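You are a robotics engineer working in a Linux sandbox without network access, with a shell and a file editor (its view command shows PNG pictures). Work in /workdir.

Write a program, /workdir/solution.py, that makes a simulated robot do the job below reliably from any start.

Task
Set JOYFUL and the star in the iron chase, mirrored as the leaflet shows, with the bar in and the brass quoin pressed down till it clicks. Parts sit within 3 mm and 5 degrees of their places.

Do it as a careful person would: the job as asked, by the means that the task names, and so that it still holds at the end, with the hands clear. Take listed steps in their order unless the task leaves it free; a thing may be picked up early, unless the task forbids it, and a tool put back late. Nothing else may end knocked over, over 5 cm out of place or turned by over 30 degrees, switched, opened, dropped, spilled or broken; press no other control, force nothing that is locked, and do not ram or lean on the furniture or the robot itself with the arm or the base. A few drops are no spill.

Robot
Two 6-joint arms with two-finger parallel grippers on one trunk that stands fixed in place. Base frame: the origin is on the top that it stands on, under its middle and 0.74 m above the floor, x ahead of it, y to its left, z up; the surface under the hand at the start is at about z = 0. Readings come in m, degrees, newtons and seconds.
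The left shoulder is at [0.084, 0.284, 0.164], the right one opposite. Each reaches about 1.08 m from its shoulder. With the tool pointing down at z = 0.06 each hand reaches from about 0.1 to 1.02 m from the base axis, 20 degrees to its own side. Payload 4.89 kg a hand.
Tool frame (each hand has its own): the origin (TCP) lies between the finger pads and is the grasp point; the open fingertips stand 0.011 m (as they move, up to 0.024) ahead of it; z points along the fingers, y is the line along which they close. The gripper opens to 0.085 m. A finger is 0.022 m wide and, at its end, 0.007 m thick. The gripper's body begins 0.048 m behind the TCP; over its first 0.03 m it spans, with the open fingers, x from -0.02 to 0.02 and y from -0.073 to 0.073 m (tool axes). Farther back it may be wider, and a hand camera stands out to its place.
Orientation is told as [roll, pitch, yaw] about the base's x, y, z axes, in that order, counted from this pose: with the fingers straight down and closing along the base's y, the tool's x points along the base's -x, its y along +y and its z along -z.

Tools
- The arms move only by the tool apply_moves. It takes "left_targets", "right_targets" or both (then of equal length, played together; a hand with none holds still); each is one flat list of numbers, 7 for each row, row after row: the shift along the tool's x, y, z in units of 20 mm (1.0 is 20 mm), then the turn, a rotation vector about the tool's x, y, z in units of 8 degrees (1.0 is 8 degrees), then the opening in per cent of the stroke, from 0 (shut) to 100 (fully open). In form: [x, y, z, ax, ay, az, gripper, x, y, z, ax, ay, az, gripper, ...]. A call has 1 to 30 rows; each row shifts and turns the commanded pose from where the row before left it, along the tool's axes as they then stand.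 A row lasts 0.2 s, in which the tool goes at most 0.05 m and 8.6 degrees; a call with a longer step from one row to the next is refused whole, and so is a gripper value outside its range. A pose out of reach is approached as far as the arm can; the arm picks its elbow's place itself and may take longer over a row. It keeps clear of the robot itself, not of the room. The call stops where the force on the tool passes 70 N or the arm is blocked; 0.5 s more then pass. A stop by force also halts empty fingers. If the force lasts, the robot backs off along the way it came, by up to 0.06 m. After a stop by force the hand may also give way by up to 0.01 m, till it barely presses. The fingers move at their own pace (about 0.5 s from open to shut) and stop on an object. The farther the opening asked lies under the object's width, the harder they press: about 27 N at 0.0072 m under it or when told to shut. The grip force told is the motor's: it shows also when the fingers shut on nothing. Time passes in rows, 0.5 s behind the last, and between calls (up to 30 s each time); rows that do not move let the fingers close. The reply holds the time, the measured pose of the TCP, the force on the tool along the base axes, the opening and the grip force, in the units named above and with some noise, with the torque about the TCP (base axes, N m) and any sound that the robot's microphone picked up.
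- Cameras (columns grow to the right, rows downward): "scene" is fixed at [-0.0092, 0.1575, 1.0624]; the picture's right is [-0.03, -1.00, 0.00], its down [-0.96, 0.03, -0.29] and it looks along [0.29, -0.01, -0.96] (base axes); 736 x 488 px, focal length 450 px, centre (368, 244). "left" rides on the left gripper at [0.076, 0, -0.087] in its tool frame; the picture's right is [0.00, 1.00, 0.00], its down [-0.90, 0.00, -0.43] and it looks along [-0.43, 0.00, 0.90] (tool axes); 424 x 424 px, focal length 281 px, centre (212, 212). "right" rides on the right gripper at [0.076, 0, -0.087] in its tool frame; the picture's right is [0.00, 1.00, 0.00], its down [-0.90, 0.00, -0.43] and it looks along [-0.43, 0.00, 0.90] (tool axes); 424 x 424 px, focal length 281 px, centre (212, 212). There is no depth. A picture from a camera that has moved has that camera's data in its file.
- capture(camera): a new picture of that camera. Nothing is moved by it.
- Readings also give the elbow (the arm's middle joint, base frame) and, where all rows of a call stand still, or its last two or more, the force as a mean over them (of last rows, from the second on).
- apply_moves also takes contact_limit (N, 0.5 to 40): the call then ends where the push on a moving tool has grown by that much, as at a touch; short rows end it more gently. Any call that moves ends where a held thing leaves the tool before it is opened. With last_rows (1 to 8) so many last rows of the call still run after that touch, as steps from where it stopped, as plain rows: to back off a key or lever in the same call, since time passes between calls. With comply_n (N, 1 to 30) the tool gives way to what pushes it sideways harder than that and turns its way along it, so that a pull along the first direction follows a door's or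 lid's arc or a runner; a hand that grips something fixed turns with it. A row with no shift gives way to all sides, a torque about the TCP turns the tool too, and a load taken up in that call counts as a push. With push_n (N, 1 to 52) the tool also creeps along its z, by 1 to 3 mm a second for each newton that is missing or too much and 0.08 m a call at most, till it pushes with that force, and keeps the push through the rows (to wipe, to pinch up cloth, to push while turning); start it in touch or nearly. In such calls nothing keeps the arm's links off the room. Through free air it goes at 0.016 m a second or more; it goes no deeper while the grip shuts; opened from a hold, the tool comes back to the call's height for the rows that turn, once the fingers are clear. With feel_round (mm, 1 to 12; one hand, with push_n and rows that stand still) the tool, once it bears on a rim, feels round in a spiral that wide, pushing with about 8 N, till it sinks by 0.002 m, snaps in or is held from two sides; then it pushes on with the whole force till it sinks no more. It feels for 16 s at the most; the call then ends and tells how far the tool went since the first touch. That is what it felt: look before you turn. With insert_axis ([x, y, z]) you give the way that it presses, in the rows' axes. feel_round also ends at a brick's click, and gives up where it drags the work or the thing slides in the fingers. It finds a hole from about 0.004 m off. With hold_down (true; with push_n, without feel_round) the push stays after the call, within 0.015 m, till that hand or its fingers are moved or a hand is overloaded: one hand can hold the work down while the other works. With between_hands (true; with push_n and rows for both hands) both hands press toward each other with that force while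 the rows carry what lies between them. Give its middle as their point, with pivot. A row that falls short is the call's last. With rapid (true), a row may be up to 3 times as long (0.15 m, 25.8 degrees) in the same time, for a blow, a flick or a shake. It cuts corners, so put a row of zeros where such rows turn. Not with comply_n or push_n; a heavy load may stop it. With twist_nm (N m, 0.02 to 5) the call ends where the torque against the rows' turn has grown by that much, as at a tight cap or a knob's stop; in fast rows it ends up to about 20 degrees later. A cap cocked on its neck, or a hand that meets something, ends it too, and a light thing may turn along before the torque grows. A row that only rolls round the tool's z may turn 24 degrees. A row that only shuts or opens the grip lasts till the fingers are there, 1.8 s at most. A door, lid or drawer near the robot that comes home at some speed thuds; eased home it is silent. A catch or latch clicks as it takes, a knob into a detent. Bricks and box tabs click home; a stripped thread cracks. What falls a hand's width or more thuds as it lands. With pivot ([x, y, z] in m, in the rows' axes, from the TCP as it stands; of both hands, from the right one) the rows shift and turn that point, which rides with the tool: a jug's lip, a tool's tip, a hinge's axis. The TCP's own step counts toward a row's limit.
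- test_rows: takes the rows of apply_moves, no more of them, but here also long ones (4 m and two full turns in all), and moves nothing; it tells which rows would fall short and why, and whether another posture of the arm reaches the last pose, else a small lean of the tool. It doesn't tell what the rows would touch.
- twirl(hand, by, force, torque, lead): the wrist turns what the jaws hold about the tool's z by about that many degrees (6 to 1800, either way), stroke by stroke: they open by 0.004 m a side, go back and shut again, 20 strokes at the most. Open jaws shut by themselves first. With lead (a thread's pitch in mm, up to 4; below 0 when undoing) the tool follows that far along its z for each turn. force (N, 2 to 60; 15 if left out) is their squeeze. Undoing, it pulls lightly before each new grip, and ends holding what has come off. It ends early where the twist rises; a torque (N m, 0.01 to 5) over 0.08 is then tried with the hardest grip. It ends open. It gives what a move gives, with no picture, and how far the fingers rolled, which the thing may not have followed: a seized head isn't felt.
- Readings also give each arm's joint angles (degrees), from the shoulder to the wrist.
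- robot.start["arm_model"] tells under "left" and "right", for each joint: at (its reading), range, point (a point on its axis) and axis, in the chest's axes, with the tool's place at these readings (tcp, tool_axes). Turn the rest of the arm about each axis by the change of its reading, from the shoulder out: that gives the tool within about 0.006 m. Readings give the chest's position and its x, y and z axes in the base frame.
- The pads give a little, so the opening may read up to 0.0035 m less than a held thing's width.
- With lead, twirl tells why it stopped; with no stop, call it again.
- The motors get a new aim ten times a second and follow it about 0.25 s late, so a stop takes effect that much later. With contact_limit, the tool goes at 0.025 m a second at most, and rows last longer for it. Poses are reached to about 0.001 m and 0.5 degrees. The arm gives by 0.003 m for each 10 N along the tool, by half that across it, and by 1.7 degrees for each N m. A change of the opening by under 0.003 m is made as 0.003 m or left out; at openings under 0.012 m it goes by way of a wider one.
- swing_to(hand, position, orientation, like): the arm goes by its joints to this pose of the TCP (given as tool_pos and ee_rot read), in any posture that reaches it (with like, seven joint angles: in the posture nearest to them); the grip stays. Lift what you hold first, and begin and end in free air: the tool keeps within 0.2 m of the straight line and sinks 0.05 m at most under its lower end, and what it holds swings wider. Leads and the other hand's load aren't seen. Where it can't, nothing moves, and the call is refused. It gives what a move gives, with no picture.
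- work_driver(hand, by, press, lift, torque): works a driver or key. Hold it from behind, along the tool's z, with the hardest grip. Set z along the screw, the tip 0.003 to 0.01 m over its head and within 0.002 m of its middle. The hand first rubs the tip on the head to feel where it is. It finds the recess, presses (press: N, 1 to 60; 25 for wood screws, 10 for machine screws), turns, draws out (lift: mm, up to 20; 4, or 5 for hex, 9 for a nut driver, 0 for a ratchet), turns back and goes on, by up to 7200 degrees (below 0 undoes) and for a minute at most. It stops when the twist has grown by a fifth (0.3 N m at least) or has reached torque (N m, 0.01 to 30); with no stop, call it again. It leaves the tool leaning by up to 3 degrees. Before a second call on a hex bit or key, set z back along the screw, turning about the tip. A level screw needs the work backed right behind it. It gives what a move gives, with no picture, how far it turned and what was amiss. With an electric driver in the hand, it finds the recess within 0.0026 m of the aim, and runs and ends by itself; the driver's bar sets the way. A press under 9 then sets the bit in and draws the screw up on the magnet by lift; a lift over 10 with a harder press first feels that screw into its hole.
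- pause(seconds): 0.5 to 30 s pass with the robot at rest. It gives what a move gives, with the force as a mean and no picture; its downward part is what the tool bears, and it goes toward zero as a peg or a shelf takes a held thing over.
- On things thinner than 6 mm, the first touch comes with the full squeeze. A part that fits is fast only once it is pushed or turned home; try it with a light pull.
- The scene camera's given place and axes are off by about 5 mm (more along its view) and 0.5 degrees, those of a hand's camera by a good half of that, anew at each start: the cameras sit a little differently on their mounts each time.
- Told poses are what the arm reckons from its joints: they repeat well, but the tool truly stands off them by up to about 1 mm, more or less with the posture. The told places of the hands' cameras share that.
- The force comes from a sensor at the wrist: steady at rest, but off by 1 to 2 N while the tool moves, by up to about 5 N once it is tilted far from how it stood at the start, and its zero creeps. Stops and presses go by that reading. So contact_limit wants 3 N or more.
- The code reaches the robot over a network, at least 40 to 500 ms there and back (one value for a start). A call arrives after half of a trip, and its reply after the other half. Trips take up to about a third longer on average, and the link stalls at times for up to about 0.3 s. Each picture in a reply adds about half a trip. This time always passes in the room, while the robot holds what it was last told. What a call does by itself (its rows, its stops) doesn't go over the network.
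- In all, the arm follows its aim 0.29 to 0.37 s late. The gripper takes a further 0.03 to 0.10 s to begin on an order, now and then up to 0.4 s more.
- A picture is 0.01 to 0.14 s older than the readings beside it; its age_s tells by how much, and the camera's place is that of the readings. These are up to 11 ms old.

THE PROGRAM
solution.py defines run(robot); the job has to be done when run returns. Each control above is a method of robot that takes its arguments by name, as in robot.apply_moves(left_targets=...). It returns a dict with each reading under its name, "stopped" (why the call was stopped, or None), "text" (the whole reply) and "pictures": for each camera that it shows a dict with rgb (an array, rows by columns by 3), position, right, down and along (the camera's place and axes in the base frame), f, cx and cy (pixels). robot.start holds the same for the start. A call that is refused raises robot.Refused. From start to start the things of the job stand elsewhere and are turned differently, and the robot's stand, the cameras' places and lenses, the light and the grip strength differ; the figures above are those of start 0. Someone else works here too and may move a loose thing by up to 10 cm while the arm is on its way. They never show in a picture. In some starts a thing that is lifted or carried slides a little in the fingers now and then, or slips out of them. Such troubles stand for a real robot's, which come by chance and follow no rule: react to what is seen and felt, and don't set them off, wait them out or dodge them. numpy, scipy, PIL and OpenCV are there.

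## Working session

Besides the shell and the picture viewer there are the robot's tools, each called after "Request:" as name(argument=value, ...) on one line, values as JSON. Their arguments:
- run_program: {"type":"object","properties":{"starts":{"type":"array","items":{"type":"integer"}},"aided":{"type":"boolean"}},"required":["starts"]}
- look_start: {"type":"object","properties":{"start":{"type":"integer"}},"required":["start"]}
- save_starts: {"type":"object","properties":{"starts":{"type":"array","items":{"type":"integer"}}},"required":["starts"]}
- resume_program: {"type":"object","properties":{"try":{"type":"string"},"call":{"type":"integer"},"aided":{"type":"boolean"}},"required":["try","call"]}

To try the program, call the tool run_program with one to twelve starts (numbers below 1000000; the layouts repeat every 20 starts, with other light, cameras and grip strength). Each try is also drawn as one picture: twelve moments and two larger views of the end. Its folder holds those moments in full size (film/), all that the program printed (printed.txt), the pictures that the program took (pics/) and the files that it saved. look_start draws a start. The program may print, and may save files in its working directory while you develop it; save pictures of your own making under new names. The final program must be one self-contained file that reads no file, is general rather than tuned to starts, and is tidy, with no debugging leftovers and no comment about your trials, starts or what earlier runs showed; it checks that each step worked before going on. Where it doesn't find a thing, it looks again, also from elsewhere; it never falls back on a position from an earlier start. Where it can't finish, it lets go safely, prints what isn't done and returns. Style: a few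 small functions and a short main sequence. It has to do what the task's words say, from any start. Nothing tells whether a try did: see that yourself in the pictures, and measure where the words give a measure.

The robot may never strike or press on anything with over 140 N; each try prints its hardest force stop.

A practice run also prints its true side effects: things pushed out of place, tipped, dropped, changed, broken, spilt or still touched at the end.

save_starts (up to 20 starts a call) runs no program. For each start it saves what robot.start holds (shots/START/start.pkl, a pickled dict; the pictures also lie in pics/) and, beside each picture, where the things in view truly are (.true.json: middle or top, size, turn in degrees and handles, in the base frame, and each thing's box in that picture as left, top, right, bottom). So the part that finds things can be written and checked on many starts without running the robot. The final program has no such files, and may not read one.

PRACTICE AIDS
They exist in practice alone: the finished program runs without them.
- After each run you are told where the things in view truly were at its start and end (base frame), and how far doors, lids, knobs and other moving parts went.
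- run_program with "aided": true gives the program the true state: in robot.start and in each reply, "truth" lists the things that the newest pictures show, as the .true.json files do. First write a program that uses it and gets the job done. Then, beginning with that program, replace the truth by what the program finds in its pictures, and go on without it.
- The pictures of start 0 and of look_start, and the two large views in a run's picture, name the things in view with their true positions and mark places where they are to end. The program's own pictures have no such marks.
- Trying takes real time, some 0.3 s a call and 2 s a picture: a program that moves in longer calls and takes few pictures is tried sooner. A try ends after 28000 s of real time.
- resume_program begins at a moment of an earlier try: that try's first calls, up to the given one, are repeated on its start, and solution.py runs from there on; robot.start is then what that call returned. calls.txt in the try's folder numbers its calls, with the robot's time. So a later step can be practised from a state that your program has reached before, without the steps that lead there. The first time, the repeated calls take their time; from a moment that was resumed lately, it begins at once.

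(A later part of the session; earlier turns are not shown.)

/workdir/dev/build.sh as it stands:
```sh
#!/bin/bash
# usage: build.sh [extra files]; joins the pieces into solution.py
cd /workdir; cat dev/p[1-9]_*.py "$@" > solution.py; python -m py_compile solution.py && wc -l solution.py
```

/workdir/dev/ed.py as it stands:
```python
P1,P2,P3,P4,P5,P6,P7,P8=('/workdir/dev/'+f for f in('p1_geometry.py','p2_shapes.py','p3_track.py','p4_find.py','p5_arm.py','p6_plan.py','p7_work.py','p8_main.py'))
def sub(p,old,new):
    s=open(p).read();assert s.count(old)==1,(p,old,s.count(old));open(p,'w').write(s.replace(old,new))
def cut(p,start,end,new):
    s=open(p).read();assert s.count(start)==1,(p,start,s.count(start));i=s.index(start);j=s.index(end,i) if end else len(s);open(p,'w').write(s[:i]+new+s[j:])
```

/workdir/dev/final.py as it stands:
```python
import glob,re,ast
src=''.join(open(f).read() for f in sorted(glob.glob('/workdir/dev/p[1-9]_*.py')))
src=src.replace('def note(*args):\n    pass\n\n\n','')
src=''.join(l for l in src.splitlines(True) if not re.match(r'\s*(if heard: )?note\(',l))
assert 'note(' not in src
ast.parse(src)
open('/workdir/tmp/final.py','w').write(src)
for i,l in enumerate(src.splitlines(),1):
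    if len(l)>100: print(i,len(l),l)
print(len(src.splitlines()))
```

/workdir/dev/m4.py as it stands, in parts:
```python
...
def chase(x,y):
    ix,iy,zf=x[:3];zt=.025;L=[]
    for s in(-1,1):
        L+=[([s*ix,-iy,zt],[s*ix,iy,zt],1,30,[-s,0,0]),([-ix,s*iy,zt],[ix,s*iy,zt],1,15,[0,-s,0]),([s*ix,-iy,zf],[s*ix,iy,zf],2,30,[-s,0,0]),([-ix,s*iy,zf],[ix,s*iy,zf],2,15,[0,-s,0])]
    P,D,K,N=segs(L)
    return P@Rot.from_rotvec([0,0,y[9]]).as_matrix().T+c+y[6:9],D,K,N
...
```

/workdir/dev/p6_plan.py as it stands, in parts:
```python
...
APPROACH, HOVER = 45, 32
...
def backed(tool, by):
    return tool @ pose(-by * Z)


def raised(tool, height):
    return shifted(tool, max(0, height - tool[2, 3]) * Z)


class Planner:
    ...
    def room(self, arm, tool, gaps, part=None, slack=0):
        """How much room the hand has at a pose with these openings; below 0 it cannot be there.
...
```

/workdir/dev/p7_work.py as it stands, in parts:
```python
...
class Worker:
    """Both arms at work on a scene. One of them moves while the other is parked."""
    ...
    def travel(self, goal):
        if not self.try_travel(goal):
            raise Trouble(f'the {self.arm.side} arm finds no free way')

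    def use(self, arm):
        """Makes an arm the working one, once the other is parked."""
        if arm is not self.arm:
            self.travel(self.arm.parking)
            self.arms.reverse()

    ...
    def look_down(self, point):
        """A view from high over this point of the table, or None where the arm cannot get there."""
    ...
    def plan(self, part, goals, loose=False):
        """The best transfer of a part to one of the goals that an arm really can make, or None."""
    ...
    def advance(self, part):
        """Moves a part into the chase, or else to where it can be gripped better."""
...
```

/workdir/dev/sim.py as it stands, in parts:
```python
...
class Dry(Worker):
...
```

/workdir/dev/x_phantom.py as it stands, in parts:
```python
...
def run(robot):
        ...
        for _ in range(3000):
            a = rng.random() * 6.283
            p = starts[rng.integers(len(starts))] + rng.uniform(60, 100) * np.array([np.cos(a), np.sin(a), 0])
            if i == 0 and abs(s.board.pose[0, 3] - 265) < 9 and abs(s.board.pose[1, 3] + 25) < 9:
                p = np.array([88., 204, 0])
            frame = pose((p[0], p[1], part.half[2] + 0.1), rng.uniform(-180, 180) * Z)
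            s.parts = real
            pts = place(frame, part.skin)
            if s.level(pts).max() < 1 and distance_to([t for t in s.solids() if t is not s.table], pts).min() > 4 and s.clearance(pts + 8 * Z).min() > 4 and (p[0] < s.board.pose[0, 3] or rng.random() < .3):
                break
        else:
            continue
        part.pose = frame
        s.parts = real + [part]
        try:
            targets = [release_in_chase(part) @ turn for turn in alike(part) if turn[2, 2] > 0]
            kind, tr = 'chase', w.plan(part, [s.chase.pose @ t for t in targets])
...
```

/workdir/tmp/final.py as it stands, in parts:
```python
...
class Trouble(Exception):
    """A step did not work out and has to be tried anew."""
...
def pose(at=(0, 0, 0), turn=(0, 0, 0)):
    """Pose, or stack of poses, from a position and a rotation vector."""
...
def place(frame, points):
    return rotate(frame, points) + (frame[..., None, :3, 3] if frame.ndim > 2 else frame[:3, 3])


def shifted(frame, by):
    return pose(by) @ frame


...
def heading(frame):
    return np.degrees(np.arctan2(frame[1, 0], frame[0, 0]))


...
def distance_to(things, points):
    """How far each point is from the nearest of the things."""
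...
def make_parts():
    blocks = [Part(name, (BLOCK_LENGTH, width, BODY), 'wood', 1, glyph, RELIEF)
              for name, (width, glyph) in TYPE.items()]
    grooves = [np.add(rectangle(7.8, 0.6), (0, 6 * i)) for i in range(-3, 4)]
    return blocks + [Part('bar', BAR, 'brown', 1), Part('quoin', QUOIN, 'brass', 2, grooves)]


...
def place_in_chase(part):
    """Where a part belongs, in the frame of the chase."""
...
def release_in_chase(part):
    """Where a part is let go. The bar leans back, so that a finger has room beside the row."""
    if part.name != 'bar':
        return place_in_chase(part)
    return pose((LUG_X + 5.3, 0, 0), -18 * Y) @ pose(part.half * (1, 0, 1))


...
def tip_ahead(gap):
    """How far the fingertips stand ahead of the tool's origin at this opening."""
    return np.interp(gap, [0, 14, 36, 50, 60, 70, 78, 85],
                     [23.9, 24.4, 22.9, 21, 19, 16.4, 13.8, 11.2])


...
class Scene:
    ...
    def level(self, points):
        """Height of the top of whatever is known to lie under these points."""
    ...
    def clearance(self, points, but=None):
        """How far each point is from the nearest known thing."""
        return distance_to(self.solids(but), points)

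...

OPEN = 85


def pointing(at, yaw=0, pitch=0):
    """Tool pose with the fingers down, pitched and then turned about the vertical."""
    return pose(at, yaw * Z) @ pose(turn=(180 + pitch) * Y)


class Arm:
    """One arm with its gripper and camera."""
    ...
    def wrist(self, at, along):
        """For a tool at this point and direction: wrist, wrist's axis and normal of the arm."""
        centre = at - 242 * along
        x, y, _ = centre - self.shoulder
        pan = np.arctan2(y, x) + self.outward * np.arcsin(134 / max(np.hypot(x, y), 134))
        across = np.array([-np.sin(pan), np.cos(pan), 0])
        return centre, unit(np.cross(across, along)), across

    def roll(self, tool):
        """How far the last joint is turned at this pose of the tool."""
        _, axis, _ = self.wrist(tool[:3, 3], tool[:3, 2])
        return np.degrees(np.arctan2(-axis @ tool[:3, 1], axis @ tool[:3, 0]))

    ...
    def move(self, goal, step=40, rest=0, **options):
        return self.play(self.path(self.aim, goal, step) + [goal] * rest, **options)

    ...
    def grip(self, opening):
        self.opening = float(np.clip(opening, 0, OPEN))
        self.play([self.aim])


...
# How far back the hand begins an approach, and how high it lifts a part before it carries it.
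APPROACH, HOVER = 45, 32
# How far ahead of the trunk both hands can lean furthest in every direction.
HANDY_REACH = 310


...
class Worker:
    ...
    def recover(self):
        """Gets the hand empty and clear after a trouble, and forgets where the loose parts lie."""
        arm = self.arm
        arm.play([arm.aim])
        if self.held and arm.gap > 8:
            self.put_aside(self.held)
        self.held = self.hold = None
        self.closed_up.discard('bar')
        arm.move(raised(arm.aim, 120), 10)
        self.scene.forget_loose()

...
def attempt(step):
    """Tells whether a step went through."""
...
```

View /workdir/runs/050_start18/film.png

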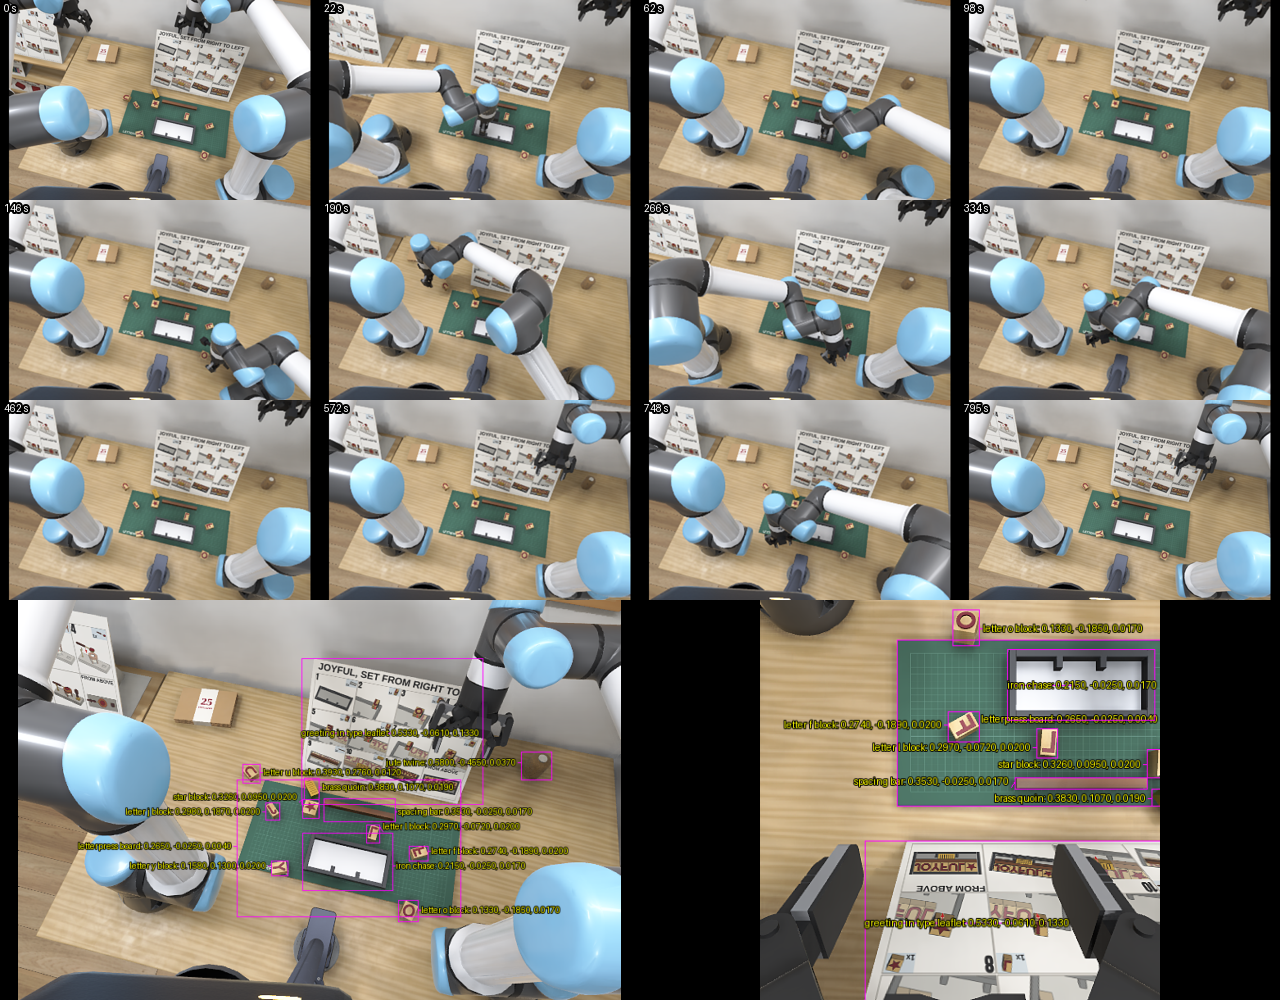

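```bash
cd /workdir; cat > dev/x_ph2.py <<'EOF'


def note(*args):
    with open('log.txt', 'a') as f, np.printoptions(precision=0, suppress=True, linewidth=250):
        print(*args, file=f)


def run(robot):
    w = Worker(robot)
    s = w.scene
    for _ in range(4):
        attempt(w.next_step)
    real = s.parts[:]
    fresh = {p.name: p for p in make_parts()}
    play = Arm.play
    def spy(arm, poses, **kw):
        note('PLAY', len(poses), arm.aim[:3, 3], [(p[:3, 3].round().tolist(), round(arm.roll(p))) for p in poses[::3]])
        ok = play(arm, poses, **kw)
        if not ok:
            note(arm.reply['text'])
            robot.capture(camera='scene')
        return ok
    Arm.play = spy
    for name, p, yaw in (('F', (84, -221), 156), ('Y', (88, -249), 138), ('F', (84, -221), 156.9), ('Y', (88, -249), 138.9)):
        w.use([a for a in w.arms if a.side == 'right'][0])
        w.look_down(s.board.pose[:3, 3] + (110, -170, 0)) if name == 'F' else w.travel(w.arm.parking)
        part = fresh[name]
        part.pose = frame = pose((*p, part.half[2] + .1), yaw * Z)
        s.parts = real + [part]
        try:
            tr = w.plan(part, [s.chase.pose @ release_in_chase(part)])
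            arm, hold = w.arm, tr.grasp.hold
            tool = frame @ np.linalg.inv(hold)
            arm.grip(tr.opening)
            w.travel(backed(tool, APPROACH))
            note('RES ok', arm.reply['text'])
        except Exception as t:
            note('RES TROUBLE', t)
        w.arm.move(raised(w.arm.aim, 120), 10)
        s.parts = real
EOF
bash dev/build.sh dev/x_ph2.py
```

```text
1944 solution.py
```

Request:
run_program(starts=[18])

```text
start 18: the program crashed; ended at 100 s after 71 calls; force stops 0; side effects: none; picture: runs/051_start18/film.png
truly, at the start (base frame, m): letter j block middle [0.298, 0.187, 0.02], turned -43.0 degrees; letter o block middle [0.133, -0.185, 0.017], turned -102.0 degrees; letter y block middle [0.158, 0.13, 0.02], turned -157.0 degrees; letter f block middle [0.274, -0.189, 0.02], turned 29.0 degrees; letter u block middle [0.327, 0.247, 0.017], turned 171.0 degrees; letter l block middle [0.297, -0.072, 0.02], turned 86.0 degrees; star block middle [0.326, 0.095, 0.02], turned 88.0 degrees; spacing bar middle [0.353, -0.025, 0.017], turned -90.0 degrees; brass quoin middle [0.383, 0.107, 0.019], turned -143.0 degrees; greeting in type leaflet middle [0.533, -0.061, 0.133], turned -90.0 degrees; envelope pack middle [0.57, 0.465, 0.01], turned -83.0 degrees; letterpress board middle [0.265, -0.025, 0.004], turned -90.0 degrees
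truly, at the end (base frame, m): letter j block middle [0.298, 0.187, 0.02], turned -43.0 degrees; letter o block middle [0.133, -0.185, 0.017], turned -102.0 degrees; letter y block middle [0.158, 0.13, 0.02], turned -157.0 degrees; letter f block middle [0.274, -0.189, 0.02], turned 29.0 degrees; letter u block middle [0.327, 0.247, 0.017], turned 171.0 degrees; letter l block middle [0.297, -0.072, 0.02], turned 86.0 degrees; star block middle [0.326, 0.095, 0.02], turned 88.0 degrees; spacing bar middle [0.353, -0.025, 0.017], turned -90.0 degrees; brass quoin middle [0.383, 0.107, 0.019], turned -143.0 degrees; iron chase middle [0.215, -0.025, 0.017], turned -90.0 degrees; letterpress board middle [0.265, -0.025, 0.004], turned -90.0 degrees
Traceback (most recent call last):
  File "solution.py", line 1930, in run
    w.look_down(s.board.pose[:3, 3] + (110, -170, 0)) if name == 'F' else w.travel(w.arm.parking)
                                                                          ~~~~~~~~^^^^^^^^^^^^^^^
  File "solution.py", line 1434, in travel
    if not self.try_travel(goal):
           ~~~~~~~~~~~~~~~^^^^^^
  File "solution.py", line 1430, in try_travel
    raise Trouble(f'the {self.arm.side} arm did not get there: {why}')
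<run_path>.Trouble: the right arm did not get there: stopped in row 3 (right hand): the arm was blocked; the commanded pose is now the measured one
```

```bash
cd /workdir; cat runs/051_start18/log.txt | cut -c1-420 | tail -60; ls runs/051_start18/pics | tail -3
```

```text
found star 0.87 [325.  95.  19.] 178/0 False
found F 0.78 [ 273. -190.   19.] 119/0 False
found Y 0.76 [156. 131.  18.] -67/2 False
found bar 0.89 [353. -25.  17.] 180/0 False
found L 0.78 [297. -73.  19.] 176/0 False
found J 0.69 [298. 187.  19.] 46/0 False
found O 0.68 [ 132. -186.   16.] 167/16 False
found quoin 0.51 [383. 106.  19.] 127/0 False
found U 0.65 [327. 247.  15.] -100/16 False
PLAY 12 [407. 143. 286.] [([407.0, 109.0, 286.0], 35), ([407.0, 7.0, 286.0], 27), ([407.0, -95.0, 286.0], 18), ([406.0, -197.0, 286.0], 10)]
PLAY 1 [ 406. -197.  286.] [([406.0, -197.0, 286.0], 10)]
PLAY 32 [ 406. -197.  286.] [([395.0, -197.0, 279.0], 7), ([359.0, -198.0, 257.0], 0), ([324.0, -199.0, 236.0], -8), ([288.0, -200.0, 214.0], -16), ([253.0, -201.0, 193.0], -23), ([218.0, -202.0, 171.0], -31), ([182.0, -203.0, 149.0], -39), ([147.0, -204.0, 128.0], -46), ([112.0, -205.0, 106.0], -54), ([76.0, -206.0, 85.0], -62), ([53.0, -207.0, 70.0], -67)]
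RES ok time: 97.0
left_tool_pos: [0.56, 0.2855, 0.4486]
left_ee_rot: [-0.2, -0.2, 0.0]
left_contact_force: [-0.7, 0.0, 0.8]
left_mean force: [-0.27, 0.08, 0.23]
left_wrist_torque: [0.03, -0.07, -0.01]
left_finger_gap: 0.0851
left_grip_force: 0.1
left_joint angles: [0.0, 2.8, 0.0, 72.2, 75.1, 89.8, 0.0]
left_elbow: [0.0811, 0.413, 0.5892]
right_tool_pos: [0.0523, -0.2082, 0.069]
right_ee_rot: [0.0, 30.0, 156.0]
right_contact_force: [-1.3, 2.1, 0.0]
right_mean force: [-1.45, 2.17, 0.01]
right_wrist_torque: [-0.24, -0.13, -0.07]
right_finger_gap: 0.0366
right_grip_force: 0.1
right_joint angles: [86.5, -17.5, 0.0, 151.3, 122.3, 118.0, -66.6]
right_elbow: [0.045, -0.547, 0.569]
right joints allow a turn about the tool's z of: [240.0, -100.0]
chest position: [0.0002, -0.0, 0.164]
chest axes: [[1.0, 0.0, 0.0], [0.0, 1.0, 0.0], [0.0, 0.0, 1.0]]
PLAY 5 [  53. -207.   70.] [([53.0, -207.0, 80.0], -67), ([53.0, -207.0, 110.0], -67)]
PLAY 34 [  53. -207.  120.] [([68.0, -209.0, 130.0], -65), ([116.0, -217.0, 161.0], -58), ([164.0, -224.0, 192.0], -52), ([211.0, -232.0, 223.0], -46), ([259.0, -239.0, 254.0], -40), ([306.0, -247.0, 285.0], -33), ([354.0, -254.0, 316.0], -27), ([401.0, -261.0, 347.0], -21), ([449.0, -269.0, 378.0], -15), ([497.0, -276.0, 409.0], -8), ([544.0, -284.0, 440.0], -2), ([560.0, -286.0, 450.0], 0)]
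SHORT [459. 116. 287.] [-2.  2. -0.] stopped in row 3 (right hand): the arm was blocked; the commanded pose is now the measured one
time: 100.2
left_tool_pos: [0.5601, 0.2853, 0.4485]
left_ee_rot: [-0.2, -0.2, 0.0]
left_contact_force: [-0.2, 0.1, 0.4]
left_wrist_torque: [-0.01, 0.0, 0.0]
left_finger_gap: 0.0851
left_grip_force: 0.0
left_joint angles: [0.0, 2.8, 0.0, 72.2, 75.1, 89.8, 0.0]
left_elbow: [0.0811, 0.413, 0.5892]
right_tool_pos: [0.0687, -0.2102, 0.1285]
right_ee_rot: [-3.5, 28.8, 147.9]
right_contact_force: [-1.8, 1.7, -0.1]
right_wrist_torque: [-0.21, -0.2, -0.02]
right_finger_gap: 0.0366
right_grip_force: 0.1
right_joint angles: [81.7, -28.7, 0.0, 146.2, 108.5, 117.7, -64.9]
right_elbow: [0.024, -0.6211, 0.537]
right joints allow a turn about the tool's z of: [240.0, -110.0]
the right forearm leant on something, up to 40 N
chest position: [0.0002, -0.0, 0.164]
chest axes: [[1.0, 0.0001, -0.0001], [-0.0001, 1.0, -0.0002], [0.0001, 0.0002, 1.0]]
stops so far: 1
stopped in row 3 (right hand): the arm was blocked; the commanded pose is now the measured one
074_right.png
085_scene.json
085_scene.png
```

View /workdir/runs/051_start18/pics/085_scene.png

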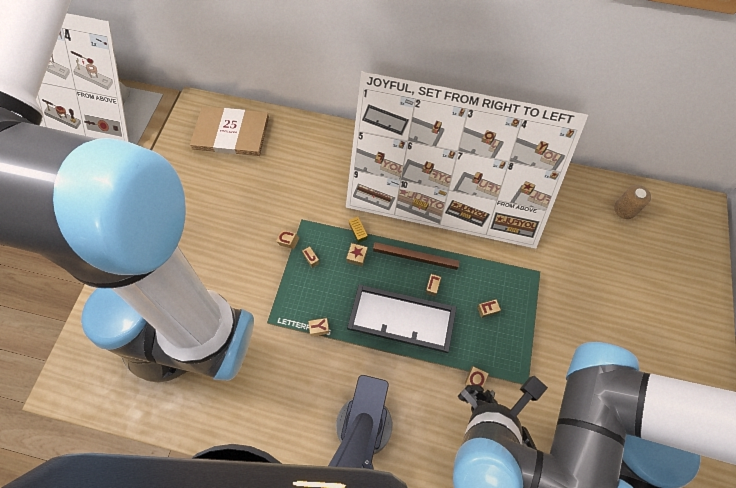

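```bash
cd /workdir; grep -l -E "blocked|leant" runs/*/log.txt runs/*/printed.txt 2>/dev/null | head -30; grep -h -E "blocked|leant" runs/0[2-4]*/log.txt runs/0[2-4]*/printed.txt | cut -c1-200 | head -20; ls runs/051_start18/film
```

```text
runs/050_start18/log.txt
runs/051_start18/log.txt
runs/051_start18/printed.txt
00_0s.png
01_7s.png
02_13s.png
03_26s.png
04_35s.png
05_47s.png
06_53s.png
07_67s.png
08_72s.png
09_88s.png
10_96s.png
11_100s.png
```

```bash
cd /workdir/dev; cat sim.py; grep -n "def wrist_joints" -A12 p5_arm.py; grep -n "def opening" -A10 p6_plan.py; nproc
```

```text
from rec import *
BRD={1:(265,-125),2:(315,-25),4:(315,-175)}
class FakeRobot:
    Refused=RuntimeError
    def __init__(s,n): s.start=pickle.load(open(f'/workdir/shots/{n%20}/start.pkl','rb'))
    def test_rows(s,**k): return {'text':''}
def tscene(n):
    T=truth(n);S=Scene();b=np.array(T['board']['centre'][:2])*1e3 if 'board' in T else np.array(BRD[n%20],float)
    S.board.pose=pose((*b,8));S.chase.pose=pose((b[0]-50,b[1],13));S.bare_mat=place(S.board.pose,box_skin([(-120,-260,0),(120,260,0)],4))
    L=T['leaflet'];S.leaflet.pose=pose((*np.array(L['centre'][:2])*1e3,0),(L['yaw']+90)*Z)@pose((-95,0,0),26*Y)
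    for p in S.parts:
        t=T.get(p.name)
        if not t or t['tilt']==90:continue
        c=np.array(t['centre'])*1e3-(0,0,0.85*(p.name in TYPE));f=pose(c,(t['yaw']+90)*Z)
        if t['tilt']:
            d=c[:2]-b;o=np.abs(d)-(120,260);out=np.sign(d)*(o>o.max()-1e-6)
            f=nudged(f,np.r_[0,0,0,np.cross(Z,[*out,0])*t['tilt']],np.eye(3))
        else:f[2,3]=p.half[2]+t['foot_top_z'][0]*1e3
        p.pose=f
    if n%20 in(10,11):
        C=pickle.load(open('/workdir/tmp/C.pkl','rb'));s=n%20+20;cache=f'/workdir/tmp/side{s}.pkl'
        p=S.parts[0 if s==30 else 3]
        try:p.pose=pickle.load(open(cache,'rb'))
        except IOError:
            sv=[o for o in pickle.load(open(f'/workdir/runs/009_start{s}/views.pkl','rb')) if o['tag']=='survey']
            S.find_parts([mkview(o,C[s,o['side']]) for o in sv],[p]);pickle.dump(p.pose,open(cache,'wb'))
    return S
class Dry(Worker):
    def __init__(s,n,S=None):
        super().__init__(FakeRobot(n));s.scene=S or tscene(n);s.planner=Planner(s.scene);s.out=[]
        for a in s.arms:a.aim=a.tool=a.parking;a.measured=True
    def use(s,arm):
        if arm is not s.arm:s.arm.aim=s.arm.parking;s.arms.reverse()
    def pick(s,part,tr):
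        tool=part.pose@np.linalg.inv(tr.grasp.hold);end=tr.goal@np.linalg.inv(tr.grasp.hold)
        s.held=part;s.arm.aim=backed(end,45)
        s.out.append('%s:%s%d/%d,w%d+%d'%(part.name,s.arm.side[0],angle(tool[:3,2],-Z),angle(end[:3,2],-Z),tr.grasp.width,tr.opening-tr.grasp.width));return True
    def insert(s,target):
        s.held.seat=place_in_chase(s.held);s.held.pose=s.scene.chase.pose@s.held.seat;s.held=None
    def lay(s,part,goal):
        s.held.pose=goal;s.held=None;s.out[-1]+='>stage'
if __name__=='__main__':
  for n in map(int,sys.argv[1:]) if len(sys.argv)>1 else range(19):
    w=Dry(n);t0=time.time()
    for p in w.scene.parts:
        if p.pose is None:p.seat=place_in_chase(p);p.pose=w.scene.chase.pose@p.seat;continue
        for _ in range(4):
            if p.seat is None:
                try:w.advance(p)
                except Trouble as e:w.out.append(p.name+':FAIL');break
        if p.seat is None:p.seat=place_in_chase(p);p.pose=w.scene.chase.pose@p.seat
    print(n,*w.out,'t%.0f'%(time.time()-t0),flush=True)
60:    def wrist_joints(self, tool):
61-        """Points in the wrist's housings, or None where the arm cannot hold this pose well."""
62-        centre, axis, across = self.wrist(tool[:3, 3], tool[:3, 2])
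63-        elbow_side = centre + 100 * axis + self.outward * 134 * across
64-        if (np.linalg.norm((centre - self.shoulder)[:2]) < 190 or abs(self.roll(tool)) > 168
65-                or not 160 < np.linalg.norm(elbow_side - self.shoulder) < 795
66-                or abs(across @ tool[:3, 2]) > 0.9):
67-            return None
68-        return np.array([centre, centre + 100 * axis, elbow_side, centre + 70 * tool[:3, 2]])
69-
70-    def path(self, start, goal, step=40, bow=0):
71-        """Poses along a line, with the last joint going the way that its range allows."""
72-        rolls = self.roll(start), self.roll(goal)
167:    def opening(self, arm, tool, width, part):
168-        """How wide the fingers can come down around a part, and the room that they then have."""
169-        for opening in (width + 14, width + 10, width + 7):
170-            room = self.room(arm, tool, [opening], part)
171-            if room > 3:
172-                break
173-        return opening, min(room, self.room(arm, tool, [width], part))
2
```

```bash
cd /workdir/dev; export OMP_NUM_THREADS=1; python - <<'EOF'
from ed import *
sub(P5,'''    def wrist_joints(self, tool):
        """Points in the wrist's housings, or None where the arm cannot hold this pose well."""
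        centre, axis, across = self.wrist(tool[:3, 3], tool[:3, 2])
        elbow_side = centre + 100 * axis + self.outward * 134 * across
        if (np.linalg.norm((centre - self.shoulder)[:2]) < 190 or abs(self.roll(tool)) > 168
                or not 160 < np.linalg.norm(elbow_side - self.shoulder) < 795
                or abs(across @ tool[:3, 2]) > 0.9):
            return None
''','''    def elbow(self, span, across):
        """Where the elbow is when the forearm ends at this span from the shoulder."""
        length = np.linalg.norm(span)
        along = (UPPER_ARM ** 2 - FOREARM ** 2 + length ** 2) / (2 * length)
        up = np.sqrt(UPPER_ARM ** 2 - along ** 2) * np.cross(span, across)
        return self.shoulder + (along * span + up) / length

    def wrist_joints(self, tool):
        """Points in the wrist's housings, or None where the arm cannot hold this pose well."""
        centre, axis, across = self.wrist(tool[:3, 3], tool[:3, 2])
        elbow_side = centre + 100 * axis + self.outward * 134 * across
        span = elbow_side - self.shoulder
        if (np.linalg.norm((centre - self.shoulder)[:2]) < 190 or abs(self.roll(tool)) > 168
                or not 160 < np.linalg.norm(span) < 795 or abs(across @ tool[:3, 2]) > 0.9
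                or abs(self.elbow(span, across)[1]) > ELBOW_ROOM):
            return None
''')
sub(P5,'OPEN = 85\n','''OPEN, UPPER_ARM, FOREARM = 85, 425, 392
# How far to the side an elbow may swing out. A wall may stand just beyond the robot.
ELBOW_ROOM = 595
''')
sub(P6,'''        """How wide the fingers can come down around a part, and the room that they then have."""
''','''        """How wide the fingers can come down around a part, and the room that they then have."""
        if arm.wrist_joints(raised(tool, CLEAR)) is None:
            return width, -1
''')
sub(P6,'''APPROACH, HOVER = 45, 32
''','''APPROACH, HOVER = 45, 32
# The height at which a hand is clear of all that lies on the table.
CLEAR = 120
''')
sub(P7,"arm.move(raised(arm.aim, 120), 10)","arm.move(raised(arm.aim, CLEAR), 10)")
EOF
python final.py; cat rec.py | head -20; cat > s2.py <<'EOF'
from sim import *
w=Dry(18);arm=w.arm
for at,rot in (((52.3,-208.2,69),(0,30,156)),((68.7,-210.2,128.5),(-3.5,28.8,147.9)),((113.2,190.4,27.7),(0,60,-28.1)),((558.3,-54.7,320.3),(0,0,0))):
    tool=pose(at,Rotation.from_euler('xyz',rot,degrees=True).as_rotvec(degrees=True))@pointing((0,0,0))
    centre,axis,across=arm.wrist(tool[:3,3],tool[:3,2]);print(arm.elbow(centre+100*axis+arm.outward*134*across-arm.shoulder,across))
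print('(45,-547,569) (24,-621,537) (208,-224,511) (159,-369,574)')
EOF
python s2.py
```

```text
1893
from dl import *
def load(run): return pickle.load(open(f'/workdir/runs/{run}/record.pkl','rb'))
def rview(r,corr=None):
    T=r['told'];pic=dict(rgb=r['rgb'],f=r['f'],cx=212,cy=212,position=T[:3,3]/1000,right=T[:3,0],down=T[:3,1],along=T[:3,2])
    return View(pic,T@(r['corr'] if corr is None else corr),make_hand(r['gap'],r['tool']))
def rscene(r):
    s=Scene()
    for t in [s.board,s.leaflet,s.chase,*s.parts]: t.pose=r['poses'][t.name]
    for p in s.parts: p.seat=r['seats'][p.name]
    return s
[  52.46 -547.8   569.26]
[  31.   -621.95  536.81]
[ 213.25 -228.76  511.32]
[ 161.97 -375.27  574.2 ]
(45,-547,569) (24,-621,537) (208,-224,511) (159,-369,574)
```

```bash
cd /workdir/dev; export OMP_NUM_THREADS=1; cat dl.py | head -20; cat > s3.py <<'EOF'
from sim import *
import sys
G=Arm.elbow.__globals__
G['ELBOW_ROOM']=float(sys.argv[1])
for n in range(19):
    w=Dry(n)
    for p in w.scene.parts:
        if p.pose is None:p.seat=place_in_chase(p);p.pose=w.scene.chase.pose@p.seat;continue
        for _ in range(4):
            if p.seat is None:
                try:w.advance(p)
                except Exception as e:w.out.append(p.name+':FAIL');break
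        if p.seat is None:p.seat=place_in_chase(p);p.pose=w.scene.chase.pose@p.seat
    print(n,*w.out,flush=True)
EOF
(python s3.py 595 > ../tmp/e595.txt 2>&1 &  python s3.py 9999 > ../tmp/e9999.txt 2>&1; wait); diff ../tmp/e595.txt ../tmp/e9999.txt && echo same; cat ../tmp/e595.txt | cut -c1-230
```

```text
import sys,glob,pickle,json,time,re
src=''.join(open(f).read() for f in sorted(glob.glob('/workdir/dev/p[1-9]_*.py')))
import os
if open('/workdir/tmp/_lib.py').read()!=src:
    open(f'/workdir/tmp/_lib{os.getpid()}','w').write(src);os.replace(f'/workdir/tmp/_lib{os.getpid()}','/workdir/tmp/_lib.py')
sys.path.insert(0,'/workdir/tmp')
from _lib import *
import _lib
np.set_printoptions(suppress=True,linewidth=200,precision=2)
def truth(s):
    T={}
    for c in('scene','left','right'):
        for t in json.load(open(f'/workdir/shots/{s%20}/pics/000_{c}.true.json'))['things']:
            n=t['name'];k=n.split()[1].upper() if n.startswith('letter ') else 'star' if 'star' in n else n.split()[-1];T[k]=t
    return T
def mkview(o,corr=np.eye(4)):
    tool=camera_pose(o['pic'])@np.linalg.inv(o['mount'])
    return View(o['pic'],camera_pose(o['pic'])@corr,make_hand(o['gap'],tool))
def draw(view,things,sc=2,boxes=(),crop=None):
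    im=cv2.resize(view.rgb[:,:,::-1].astype('u1'),None,fx=sc,fy=sc,interpolation=cv2.INTER_CUBIC)
same
0 J:r0/0,w18+14 O:r20/0,w36+14 Y:l30/15,w36+14 F:l0/0,w36+14 U:l0/0,w36+14 L:l0/0,w36+14 star:l0/0,w36+14 bar:l15/23,w14+14 quoin:l0/0,w50+14
1 J:r0/0,w36+14 O:r15/15,w36+14 Y:l17/15,w36+14 F:l0/0,w36+14 U:l12/30,w28+14>stage U:l0/0,w36+14 L:l0/0,w36+14 star:l0/0,w36+14 bar:r0/18,w14+14 quoin:r0/0,w50+14
2 J:r0/0,w36+14 O:r24/15,w36+14 Y:r0/0,w36+14 F:r0/0,w36+14 U:r16/0,w36+14 L:r0/0,w36+14 star:r0/0,w36+14 bar:r0/18,w14+14 quoin:r0/0,w50+14
3 J:r0/0,w36+14 O:r0/0,w36+14 Y:r0/0,w36+14 F:r0/0,w36+14 U:r0/0,w36+14 L:r0/0,w36+14 star:r0/0,w36+14 bar:r2/20,w19+14>stage bar:r0/18,w14+14 quoin:r0/0,w50+14
4 J:r0/0,w36+14 Y:r0/0,w36+14 F:r0/0,w36+7 L:r0/0,w36+14 star:r0/0,w36+14 bar:r0/18,w14+14 quoin:r0/0,w50+14
5 J:r0/0,w36+14 O:r15/15,w36+14 Y:r0/0,w36+14 F:r0/0,w36+14 U:r0/0,w36+14 L:r0/0,w36+14 star:r0/0,w36+7 bar:r0/18,w14+14 quoin:r0/0,w50+14
6 J:r0/0,w18+14 O:r15/15,w30+14>stage O:r0/0,w36+14 Y:r0/0,w36+14 F:r20/0,w36+14 U:l0/0,w36+14 L:l0/0,w36+14 star:l0/0,w36+14 bar:r15/23,w14+14 quoin:r0/0,w50+14
7 J:r0/0,w36+14 O:r15/0,w36+14 Y:r0/0,w36+14 F:r0/0,w36+14 U:l0/0,w36+14 L:l0/0,w36+14 star:l0/0,w36+14 bar:l0/18,w14+14 quoin:l0/0,w50+14
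8 J:r0/0,w36+14 O:r0/0,w36+14 Y:r0/0,w36+14 F:r0/0,w36+14 U:l25/15,w36+14 L:l0/0,w36+7 star:l0/0,w36+14 bar:l0/18,w14+14 quoin:l0/0,w50+14
9 J:r0/0,w36+14 O:r0/0,w36+14 Y:r0/0,w36+14 F:r0/0,w36+14 U:r0/0,w36+14 L:r11/15,w36+14 star:r0/0,w36+14 bar:r0/18,w14+14 quoin:r0/0,w50+14
10 J:r0/0,w36+14>stage J:r30/60,w36+14>stage J:r0/0,w18+14 O:r15/15,w36+14 Y:r0/0,w36+14 F:r0/0,w36+14 U:r0/0,w36+14 L:r0/0,w36+14 star:r0/0,w36+14 bar:r0/18,w14+14 quoin:r0/0,w50+14
11 J:r0/0,w36+14 O:r0/0,w36+14 Y:r0/0,w36+14 F:r29/60,w36+14>stage F:r30/60,w36+14>stage F:l0/0,w36+14 U:l0/0,w36+14 L:l0/0,w36+14 star:l0/0,w36+14 bar:l0/18,w14+14 quoin:l0/0,w50+14
12 J:r0/0,w36+14 O:r30/30,w36+14 Y:r0/0,w36+14 F:r0/0,w36+14 U:r0/0,w36+14 L:r0/0,w36+14 star:r0/0,w36+14 bar:r0/18,w14+14 quoin:r0/0,w50+14
13 J:r0/0,w36+14 O:r11/15,w36+14 Y:r0/0,w36+10 F:r0/0,w36+14 U:r0/0,w36+14 L:r0/0,w36+14 star:r0/0,w36+14 bar:r0/18,w14+14 quoin:r0/0,w50+14
14 J:r0/0,w36+14 O:r15/15,w36+14 Y:r12/15,w36+14 F:r0/0,w36+14 U:r0/0,w36+14 L:r0/0,w36+14 star:r0/0,w36+14 bar:r0/18,w14+14 quoin:r0/0,w50+14
15 J:r0/0,w18+14 O:r15/15,w36+14 Y:r0/0,w36+14 F:r0/0,w36+14 U:r24/0,w36+14 L:r0/0,w36+14 star:r0/0,w36+14 bar:r0/18,w14+14 quoin:r0/0,w50+14
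16 J:r0/0,w36+14 O:r0/0,w36+14 Y:r0/0,w36+14 F:r0/0,w36+14 U:r15/15,w36+14 L:r0/0,w36+14 star:r0/0,w36+14 bar:r0/18,w14+14 quoin:r0/0,w50+14
17 J:r0/0,w36+14 O:r0/0,w36+14 Y:r0/0,w36+14 F:r0/0,w36+10 U:r0/0,w36+14 L:r0/0,w36+14 star:r0/0,w36+14 bar:r0/18,w14+14 quoin:r0/0,w50+14
18 J:r0/0,w36+14 O:r19/15,w36+14 Y:l0/0,w36+14 F:l0/0,w36+14 U:l17/0,w36+14 L:l0/0,w36+10 star:l0/0,w36+7 bar:l15/23,w14+14 quoin:l0/0,w50+14
```

```bash
cd /workdir/dev; export OMP_NUM_THREADS=1; cat > s4.py <<'EOF'
from sim import *
import sys,_lib
_lib.ELBOW_ROOM=float(sys.argv[1])
class D2(Dry):
    def drag(s,part,step):
        top = (*part.pose[:2, 3], place(part.pose, part.skin)[:, 2].max() + tip_ahead(0) + 2)
        tools = [pointing(top, heading(s.scene.chase.pose) + yaw) for yaw in (90, -90, 0, 180)]
        if step is None: s.out.append('noslide');return
        if not any(s.planner.room(a,t,[0])>.5 for a in s.arms for t in tools): s.out.append('nodrag');return
        part.pose=shifted(part.pose,step);s.out.append('drag%s'%step.round());raise Trouble('slid')
rng=np.random.default_rng(int(sys.argv[2]));count=bad=0;t0=time.time()
while count<int(sys.argv[3]):
    n=rng.integers(19);w=D2(n);s=w.scene;k=rng.integers(9);part=s.parts[k]
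    if part.pose is None:continue
    for p in s.parts[:k]:p.seat=place_in_chase(p);p.pose=s.chase.pose@p.seat
    a=rng.random()*6.283;at=part.pose[:3,3]+rng.uniform(55,100)*np.array([np.cos(a),np.sin(a),0])
    yaw=heading(part.pose)+rng.uniform(-45,45);part.pose=None
    f=pose((at[0],at[1],part.half[2]+.1),yaw*Z);pts=place(f,part.skin)
    if s.level(pts).max()>1 or s.clearance(pts+9*Z).min()<4 or distance_to([s.board],pts).min()<2:continue
    if abs(at[0])>150 and rng.random()<.7: continue
    part.pose=f;count+=1
    for _ in range(8):
        if part.seat is None:
            try:w.advance(part)
            except Trouble as e:w.out.append('!');w.planner.setbacks+=1
    if part.seat is None or '!' in w.out:print('FAIL' if part.seat is None else 'ok',count,n,part.name,at[:2].round(),round(yaw),*w.out,flush=True)
print('n',count,'t',time.time()-t0)
EOF
(timeout 560 python s4.py 595 1 250 > ../tmp/f595.txt 2>&1 &  timeout 560 python s4.py 9999 1 250 > ../tmp/f9999.txt 2>&1; wait); cut -c1-200 ../tmp/f595.txt; echo; cut -c1-200 ../tmp/f9999.txt
```

```text
(no output)
```

```bash
cd /workdir/dev; export OMP_NUM_THREADS=1; ls -la ../tmp/f595.txt; timeout 100 python s4.py 595 1 5; echo rc $?
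```

```text
-rw-r--r-- 1 agent agent 0 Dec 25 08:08 ../tmp/f595.txt
n 5 t 22.31629705429077
rc 0
```

```bash
cd /workdir; sed -i 's/(p\[0\] < s.board.pose\[0, 3\] or rng.random() < .3)/(p[0] < 170 and abs(p[1]) > 150 or rng.random() < .03)/' dev/x_phantom.py; grep -n "rng.random() < .03" dev/x_phantom.py | cut -c1-60; bash dev/build.sh dev/x_phantom.py
```

```text
27:            if s.level(pts).max() < 1 and distance_to([t 
1978 solution.py
```

Request:
run_program(starts=[18,0,2,6])

```text
start 18: the program ran to its end; ended at 460 s after 250 calls; force stops 0; side effects: none; picture: runs/052_start18/film.png
truly, at the start (base frame, m): letter j block middle [0.298, 0.187, 0.02], turned -43.0 degrees; letter o block middle [0.133, -0.185, 0.017], turned -102.0 degrees; letter y block middle [0.158, 0.13, 0.02], turned -157.0 degrees; letter f block middle [0.274, -0.189, 0.02], turned 29.0 degrees; letter u block middle [0.327, 0.247, 0.017], turned 171.0 degrees; letter l block middle [0.297, -0.072, 0.02], turned 86.0 degrees; star block middle [0.326, 0.095, 0.02], turned 88.0 degrees; spacing bar middle [0.353, -0.025, 0.017], turned -90.0 degrees; brass quoin middle [0.383, 0.107, 0.019], turned -143.0 degrees; greeting in type leaflet middle [0.533, -0.061, 0.133], turned -90.0 degrees; envelope pack middle [0.57, 0.465, 0.01], turned -83.0 degrees; letterpress board middle [0.265, -0.025, 0.004], turned -90.0 degrees
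truly, at the end (base frame, m): letter j block middle [0.298, 0.187, 0.02], turned -43.0 degrees; letter o block middle [0.133, -0.185, 0.017], turned -102.0 degrees; letter y block middle [0.158, 0.13, 0.02], turned -157.0 degrees; letter f block middle [0.274, -0.189, 0.02], turned 29.0 degrees; letter u block middle [0.327, 0.247, 0.017], turned 171.0 degrees; letter l block middle [0.297, -0.072, 0.02], turned 86.0 degrees; star block middle [0.326, 0.095, 0.02], turned 88.0 degrees; spacing bar middle [0.353, -0.025, 0.017], turned -90.0 degrees; brass quoin middle [0.383, 0.107, 0.019], turned -143.0 degrees; iron chase middle [0.215, -0.025, 0.017], turned -90.0 degrees; letterpress board middle [0.265, -0.025, 0.004], turned -90.0 degrees

start 0: the program ran to its end; ended at 293 s after 187 calls; force stops 0; side effects: none; picture: runs/052_start0/film.png
truly, at the start (base frame, m): letter j block middle [0.296, 0.043, 0.02], turned 55.0 degrees; letter o block middle [0.399, -0.26, 0.016], turned -177.0 degrees; letter y block middle [0.138, 0.179, 0.018], turned -121.0 degrees; letter f block middle [0.249, -0.22, 0.02], turned -99.0 degrees; letter u block middle [0.265, 0.2, 0.02], turned -113.0 degrees; letter l block middle [0.364, 0.115, 0.02], turned -70.0 degrees; star block middle [0.28, 0.115, 0.02], turned -60.0 degrees; spacing bar middle [0.353, -0.025, 0.017], turned -90.0 degrees; brass quoin middle [0.319, -0.088, 0.019], turned 83.0 degrees; greeting in type leaflet middle [0.54, 0.027, 0.133], turned -94.0 degrees; envelope pack middle [0.57, 0.465, 0.01], turned -83.0 degrees; letterpress board middle [0.265, -0.025, 0.004], turned -90.0 degrees
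truly, at the end (base frame, m): letter j block middle [0.296, 0.043, 0.02], turned 55.0 degrees; letter o block middle [0.399, -0.26, 0.016], turned -177.0 degrees; letter y block middle [0.138, 0.179, 0.018], turned -121.0 degrees; letter f block middle [0.249, -0.22, 0.02], turned -99.0 degrees; letter u block middle [0.265, 0.2, 0.02], turned -113.0 degrees; letter l block middle [0.364, 0.115, 0.02], turned -70.0 degrees; star block middle [0.28, 0.115, 0.02], turned -60.0 degrees; spacing bar middle [0.353, -0.025, 0.017], turned -90.0 degrees; brass quoin middle [0.319, -0.088, 0.019], turned 83.0 degrees; iron chase middle [0.215, -0.025, 0.017], turned -90.0 degrees; letterpress board middle [0.265, -0.025, 0.004], turned -90.0 degrees; jute twine middle [0.58, -0.455, 0.037], turned 90.0 degrees

start 2: the program ran to its end; ended at 760 s after 433 calls; force stops 0; side effects: none; picture: runs/052_start2/film.png
truly, at the start (base frame, m): letter j block middle [0.431, -0.001, 0.02], turned 72.0 degrees; letter o block middle [0.184, -0.226, 0.017], turned -90.0 degrees; letter y block middle [0.222, 0.14, 0.02], turned -101.0 degrees; letter f block middle [0.325, -0.24, 0.02], turned -10.0 degrees; letter u block middle [0.403, 0.246, 0.017], turned 31.0 degrees; letter l block middle [0.382, -0.236, 0.02], turned 68.0 degrees; star block middle [0.42, -0.151, 0.02], turned -56.0 degrees; spacing bar middle [0.363, -0.014, 0.017], turned -104.0 degrees; brass quoin middle [0.313, -0.189, 0.019], turned 174.0 degrees; greeting in type leaflet middle [0.606, 0.02, 0.133], turned -88.0 degrees; jute twine middle [0.63, -0.455, 0.037], turned 90.0 degrees; envelope pack middle [0.62, 0.465, 0.01], turned -83.0 degrees
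truly, at the end (base frame, m): letter j block middle [0.431, -0.001, 0.02], turned 72.0 degrees; letter o block middle [0.184, -0.226, 0.017], turned -90.0 degrees; letter y block middle [0.222, 0.14, 0.02], turned -101.0 degrees; letter f block middle [0.325, -0.24, 0.02], turned -10.0 degrees; letter u block middle [0.403, 0.246, 0.017], turned 31.0 degrees; letter l block middle [0.382, -0.236, 0.02], turned 68.0 degrees; star block middle [0.42, -0.151, 0.02], turned -56.0 degrees; spacing bar middle [0.363, -0.014, 0.017], turned -104.0 degrees; brass quoin middle [0.313, -0.189, 0.019], turned 174.0 degrees; greeting in type leaflet middle [0.606, 0.02, 0.133], turned -88.0 degrees; letterpress board middle [0.315, -0.025, 0.004], turned -90.0 degrees; iron chase middle [0.265, -0.025, 0.017], turned -90.0 degrees; jute twine middle [0.63, -0.455, 0.037], turned 90.0 degrees

start 6: the program ran to its end; ended at 842 s after 383 calls; force stops 0; side effects: none; picture: runs/052_start6/film.png
truly, at the start (base frame, m): letter j block middle [0.254, 0.077, 0.02], turned 162.0 degrees; letter o block middle [0.116, -0.261, 0.02], turned -14.0 degrees; letter y block middle [0.232, 0.163, 0.02], turned -35.0 degrees; letter f block middle [0.344, -0.29, 0.017], turned 86.0 degrees; letter u block middle [0.14, 0.171, 0.02], turned -132.0 degrees; letter l block middle [0.254, -0.233, 0.02], turned -155.0 degrees; star block middle [0.25, 0.01, 0.02], turned -93.0 degrees; spacing bar middle [0.303, -0.075, 0.017], turned -90.0 degrees; brass quoin middle [0.251, -0.075, 0.019], turned -90.0 degrees; envelope pack middle [0.52, 0.415, 0.01], turned -83.0 degrees; greeting in type leaflet middle [0.483, 0.053, 0.133], turned -94.0 degrees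; letterpress board middle [0.215, -0.075, 0.004], turned -90.0 degrees
truly, at the end (base frame, m): letter j block middle [0.254, 0.077, 0.02], turned 162.0 degrees; letter o block middle [0.116, -0.261, 0.02], turned -14.0 degrees; letter y block middle [0.232, 0.163, 0.02], turned -35.0 degrees; letter f block middle [0.344, -0.29, 0.017], turned 86.0 degrees; letter u block middle [0.14, 0.171, 0.02], turned -132.0 degrees; letter l block middle [0.254, -0.233, 0.02], turned -155.0 degrees; star block middle [0.25, 0.01, 0.02], turned -93.0 degrees; spacing bar middle [0.303, -0.075, 0.017], turned -90.0 degrees; brass quoin middle [0.251, -0.075, 0.019], turned -90.0 degrees; iron chase middle [0.165, -0.075, 0.017], turned -90.0 degrees; letterpress board middle [0.215, -0.075, 0.004], turned -90.0 degrees; greeting in type leaflet middle [0.483, 0.053, 0.133], turned -94.0 degrees
```

```bash
cd /workdir; for d in runs/052_*; do echo "== $d: $(grep -c 'RES ok' $d/log.txt) ok; rejected $(grep -c 'plan rejected' $d/log.txt); noway $(grep -c 'no way' $d/log.txt)"; grep -E "RES|SHORT" $d/log.txt | grep -v 'RES ok'; done; tail -8 runs/052_start0/log.txt; tail -8 runs/052_start18/log.txt
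```

```text
== runs/052_start0: 11 ok; rejected 18; noway 2
RES NOGRIP bar [ 60. 241.   9.] 106.0 slide [-15.  26.   0.]
RES NOGRIP bar [ 62. 239.   9.] 161.0 slide [-26.  15.   0.]
RES NOGRIP bar [ 45. 215.   9.] -17.0 slide [-15.  26.   0.]
RES NOGRIP bar [143. 251.   9.] 115.0 slide [21. 21.  0.]
RES BAD False True True chase left quoin [ 52. 213.  11.] 28.0 lean 30
== runs/052_start18: 16 ok; rejected 20; noway 2
RES NOGRIP star [  39. -220.   11.] -104.0 slide [-29.   8.   0.]
RES NOGRIP bar [ 107. -250.    9.] -165.0 slide [-60.  -0.   0.]
RES BAD False True True rest0 right F [  40. -157.   11.] 69.0 lean 15
== runs/052_start2: 36 ok; rejected 13; noway 0
== runs/052_start6: 21 ok; rejected 122; noway 3
RES NOGRIP L [  24. -288.   11.] 17.0 slide [-29.   8.   0.]
RES NOGRIP quoin [103. 247.  11.] -34.0 slide [ 0. 30.  0.]
RES NOGRIP quoin [ 80. 224.  11.] 144.0 slide [-8. 29.  0.]
RES NOGRIP bar [160. 231.   9.] 89.0 slide [26. 15.  0.]
RES NOGRIP bar [  53. -251.    9.] 14.0 slide [-21.  21.   0.]
RES NOGRIP bar [ 46. 159.   9.] 153.0 slide [-29.   8.   0.]
RES NOGRIP bar [ 96. 249.   9.] -124.0 slide [ 0. 30.  0.]
RES NOGRIP L [  43. -209.   11.] 88.0 slide [-21.  21.   0.]
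RES NOGRIP O [  35. -296.   11.] -40.0 slide [-29.   8.   0.]
RES NOGRIP Y [  58. -301.   11.] 144.0 slide [-30.   0.   0.]
RES NOGRIP U [  24. -284.   11.] 164.0 slide [-26.  15.   0.]
RES NOGRIP Y [  59. -225.   11.] -66.0 slide [-15.  26.   0.]
RES NOGRIP J [  20. -263.   11.] -44.0 slide [-21.  21.   0.]
RES BAD False True True chase right O [  40. -225.   11.] 134.0 lean 30
plan rejected left [156. 257.  33.] False False
plan rejected left [157. 257.  35.] False False
plan rejected left [157. 257.  35.] False False
RES NOGRIP bar [143. 251.   9.] 115.0 slide [21. 21.  0.]
RES ok True True True chase left L [ 74. 180.  11.] 143.0 lean 15
no way left [407. 145. 287.]
no way left [560. 286. 450.]
RES BAD False True True chase left quoin [ 52. 213.  11.] 28.0 lean 30
RES ok True True True chase right L [  41. -178.   11.] -100.0 lean 15
plan rejected right [  42. -152.   34.] True True
plan rejected right [  43. -149.   33.] True True
plan rejected right [  41. -154.   34.] True True
plan rejected right [  42. -151.   38.] True True
no way right [ 406. -196.  286.]
no way right [ 560. -286.  450.]
RES BAD False True True rest0 right F [  40. -157.   11.] 69.0 lean 15
```

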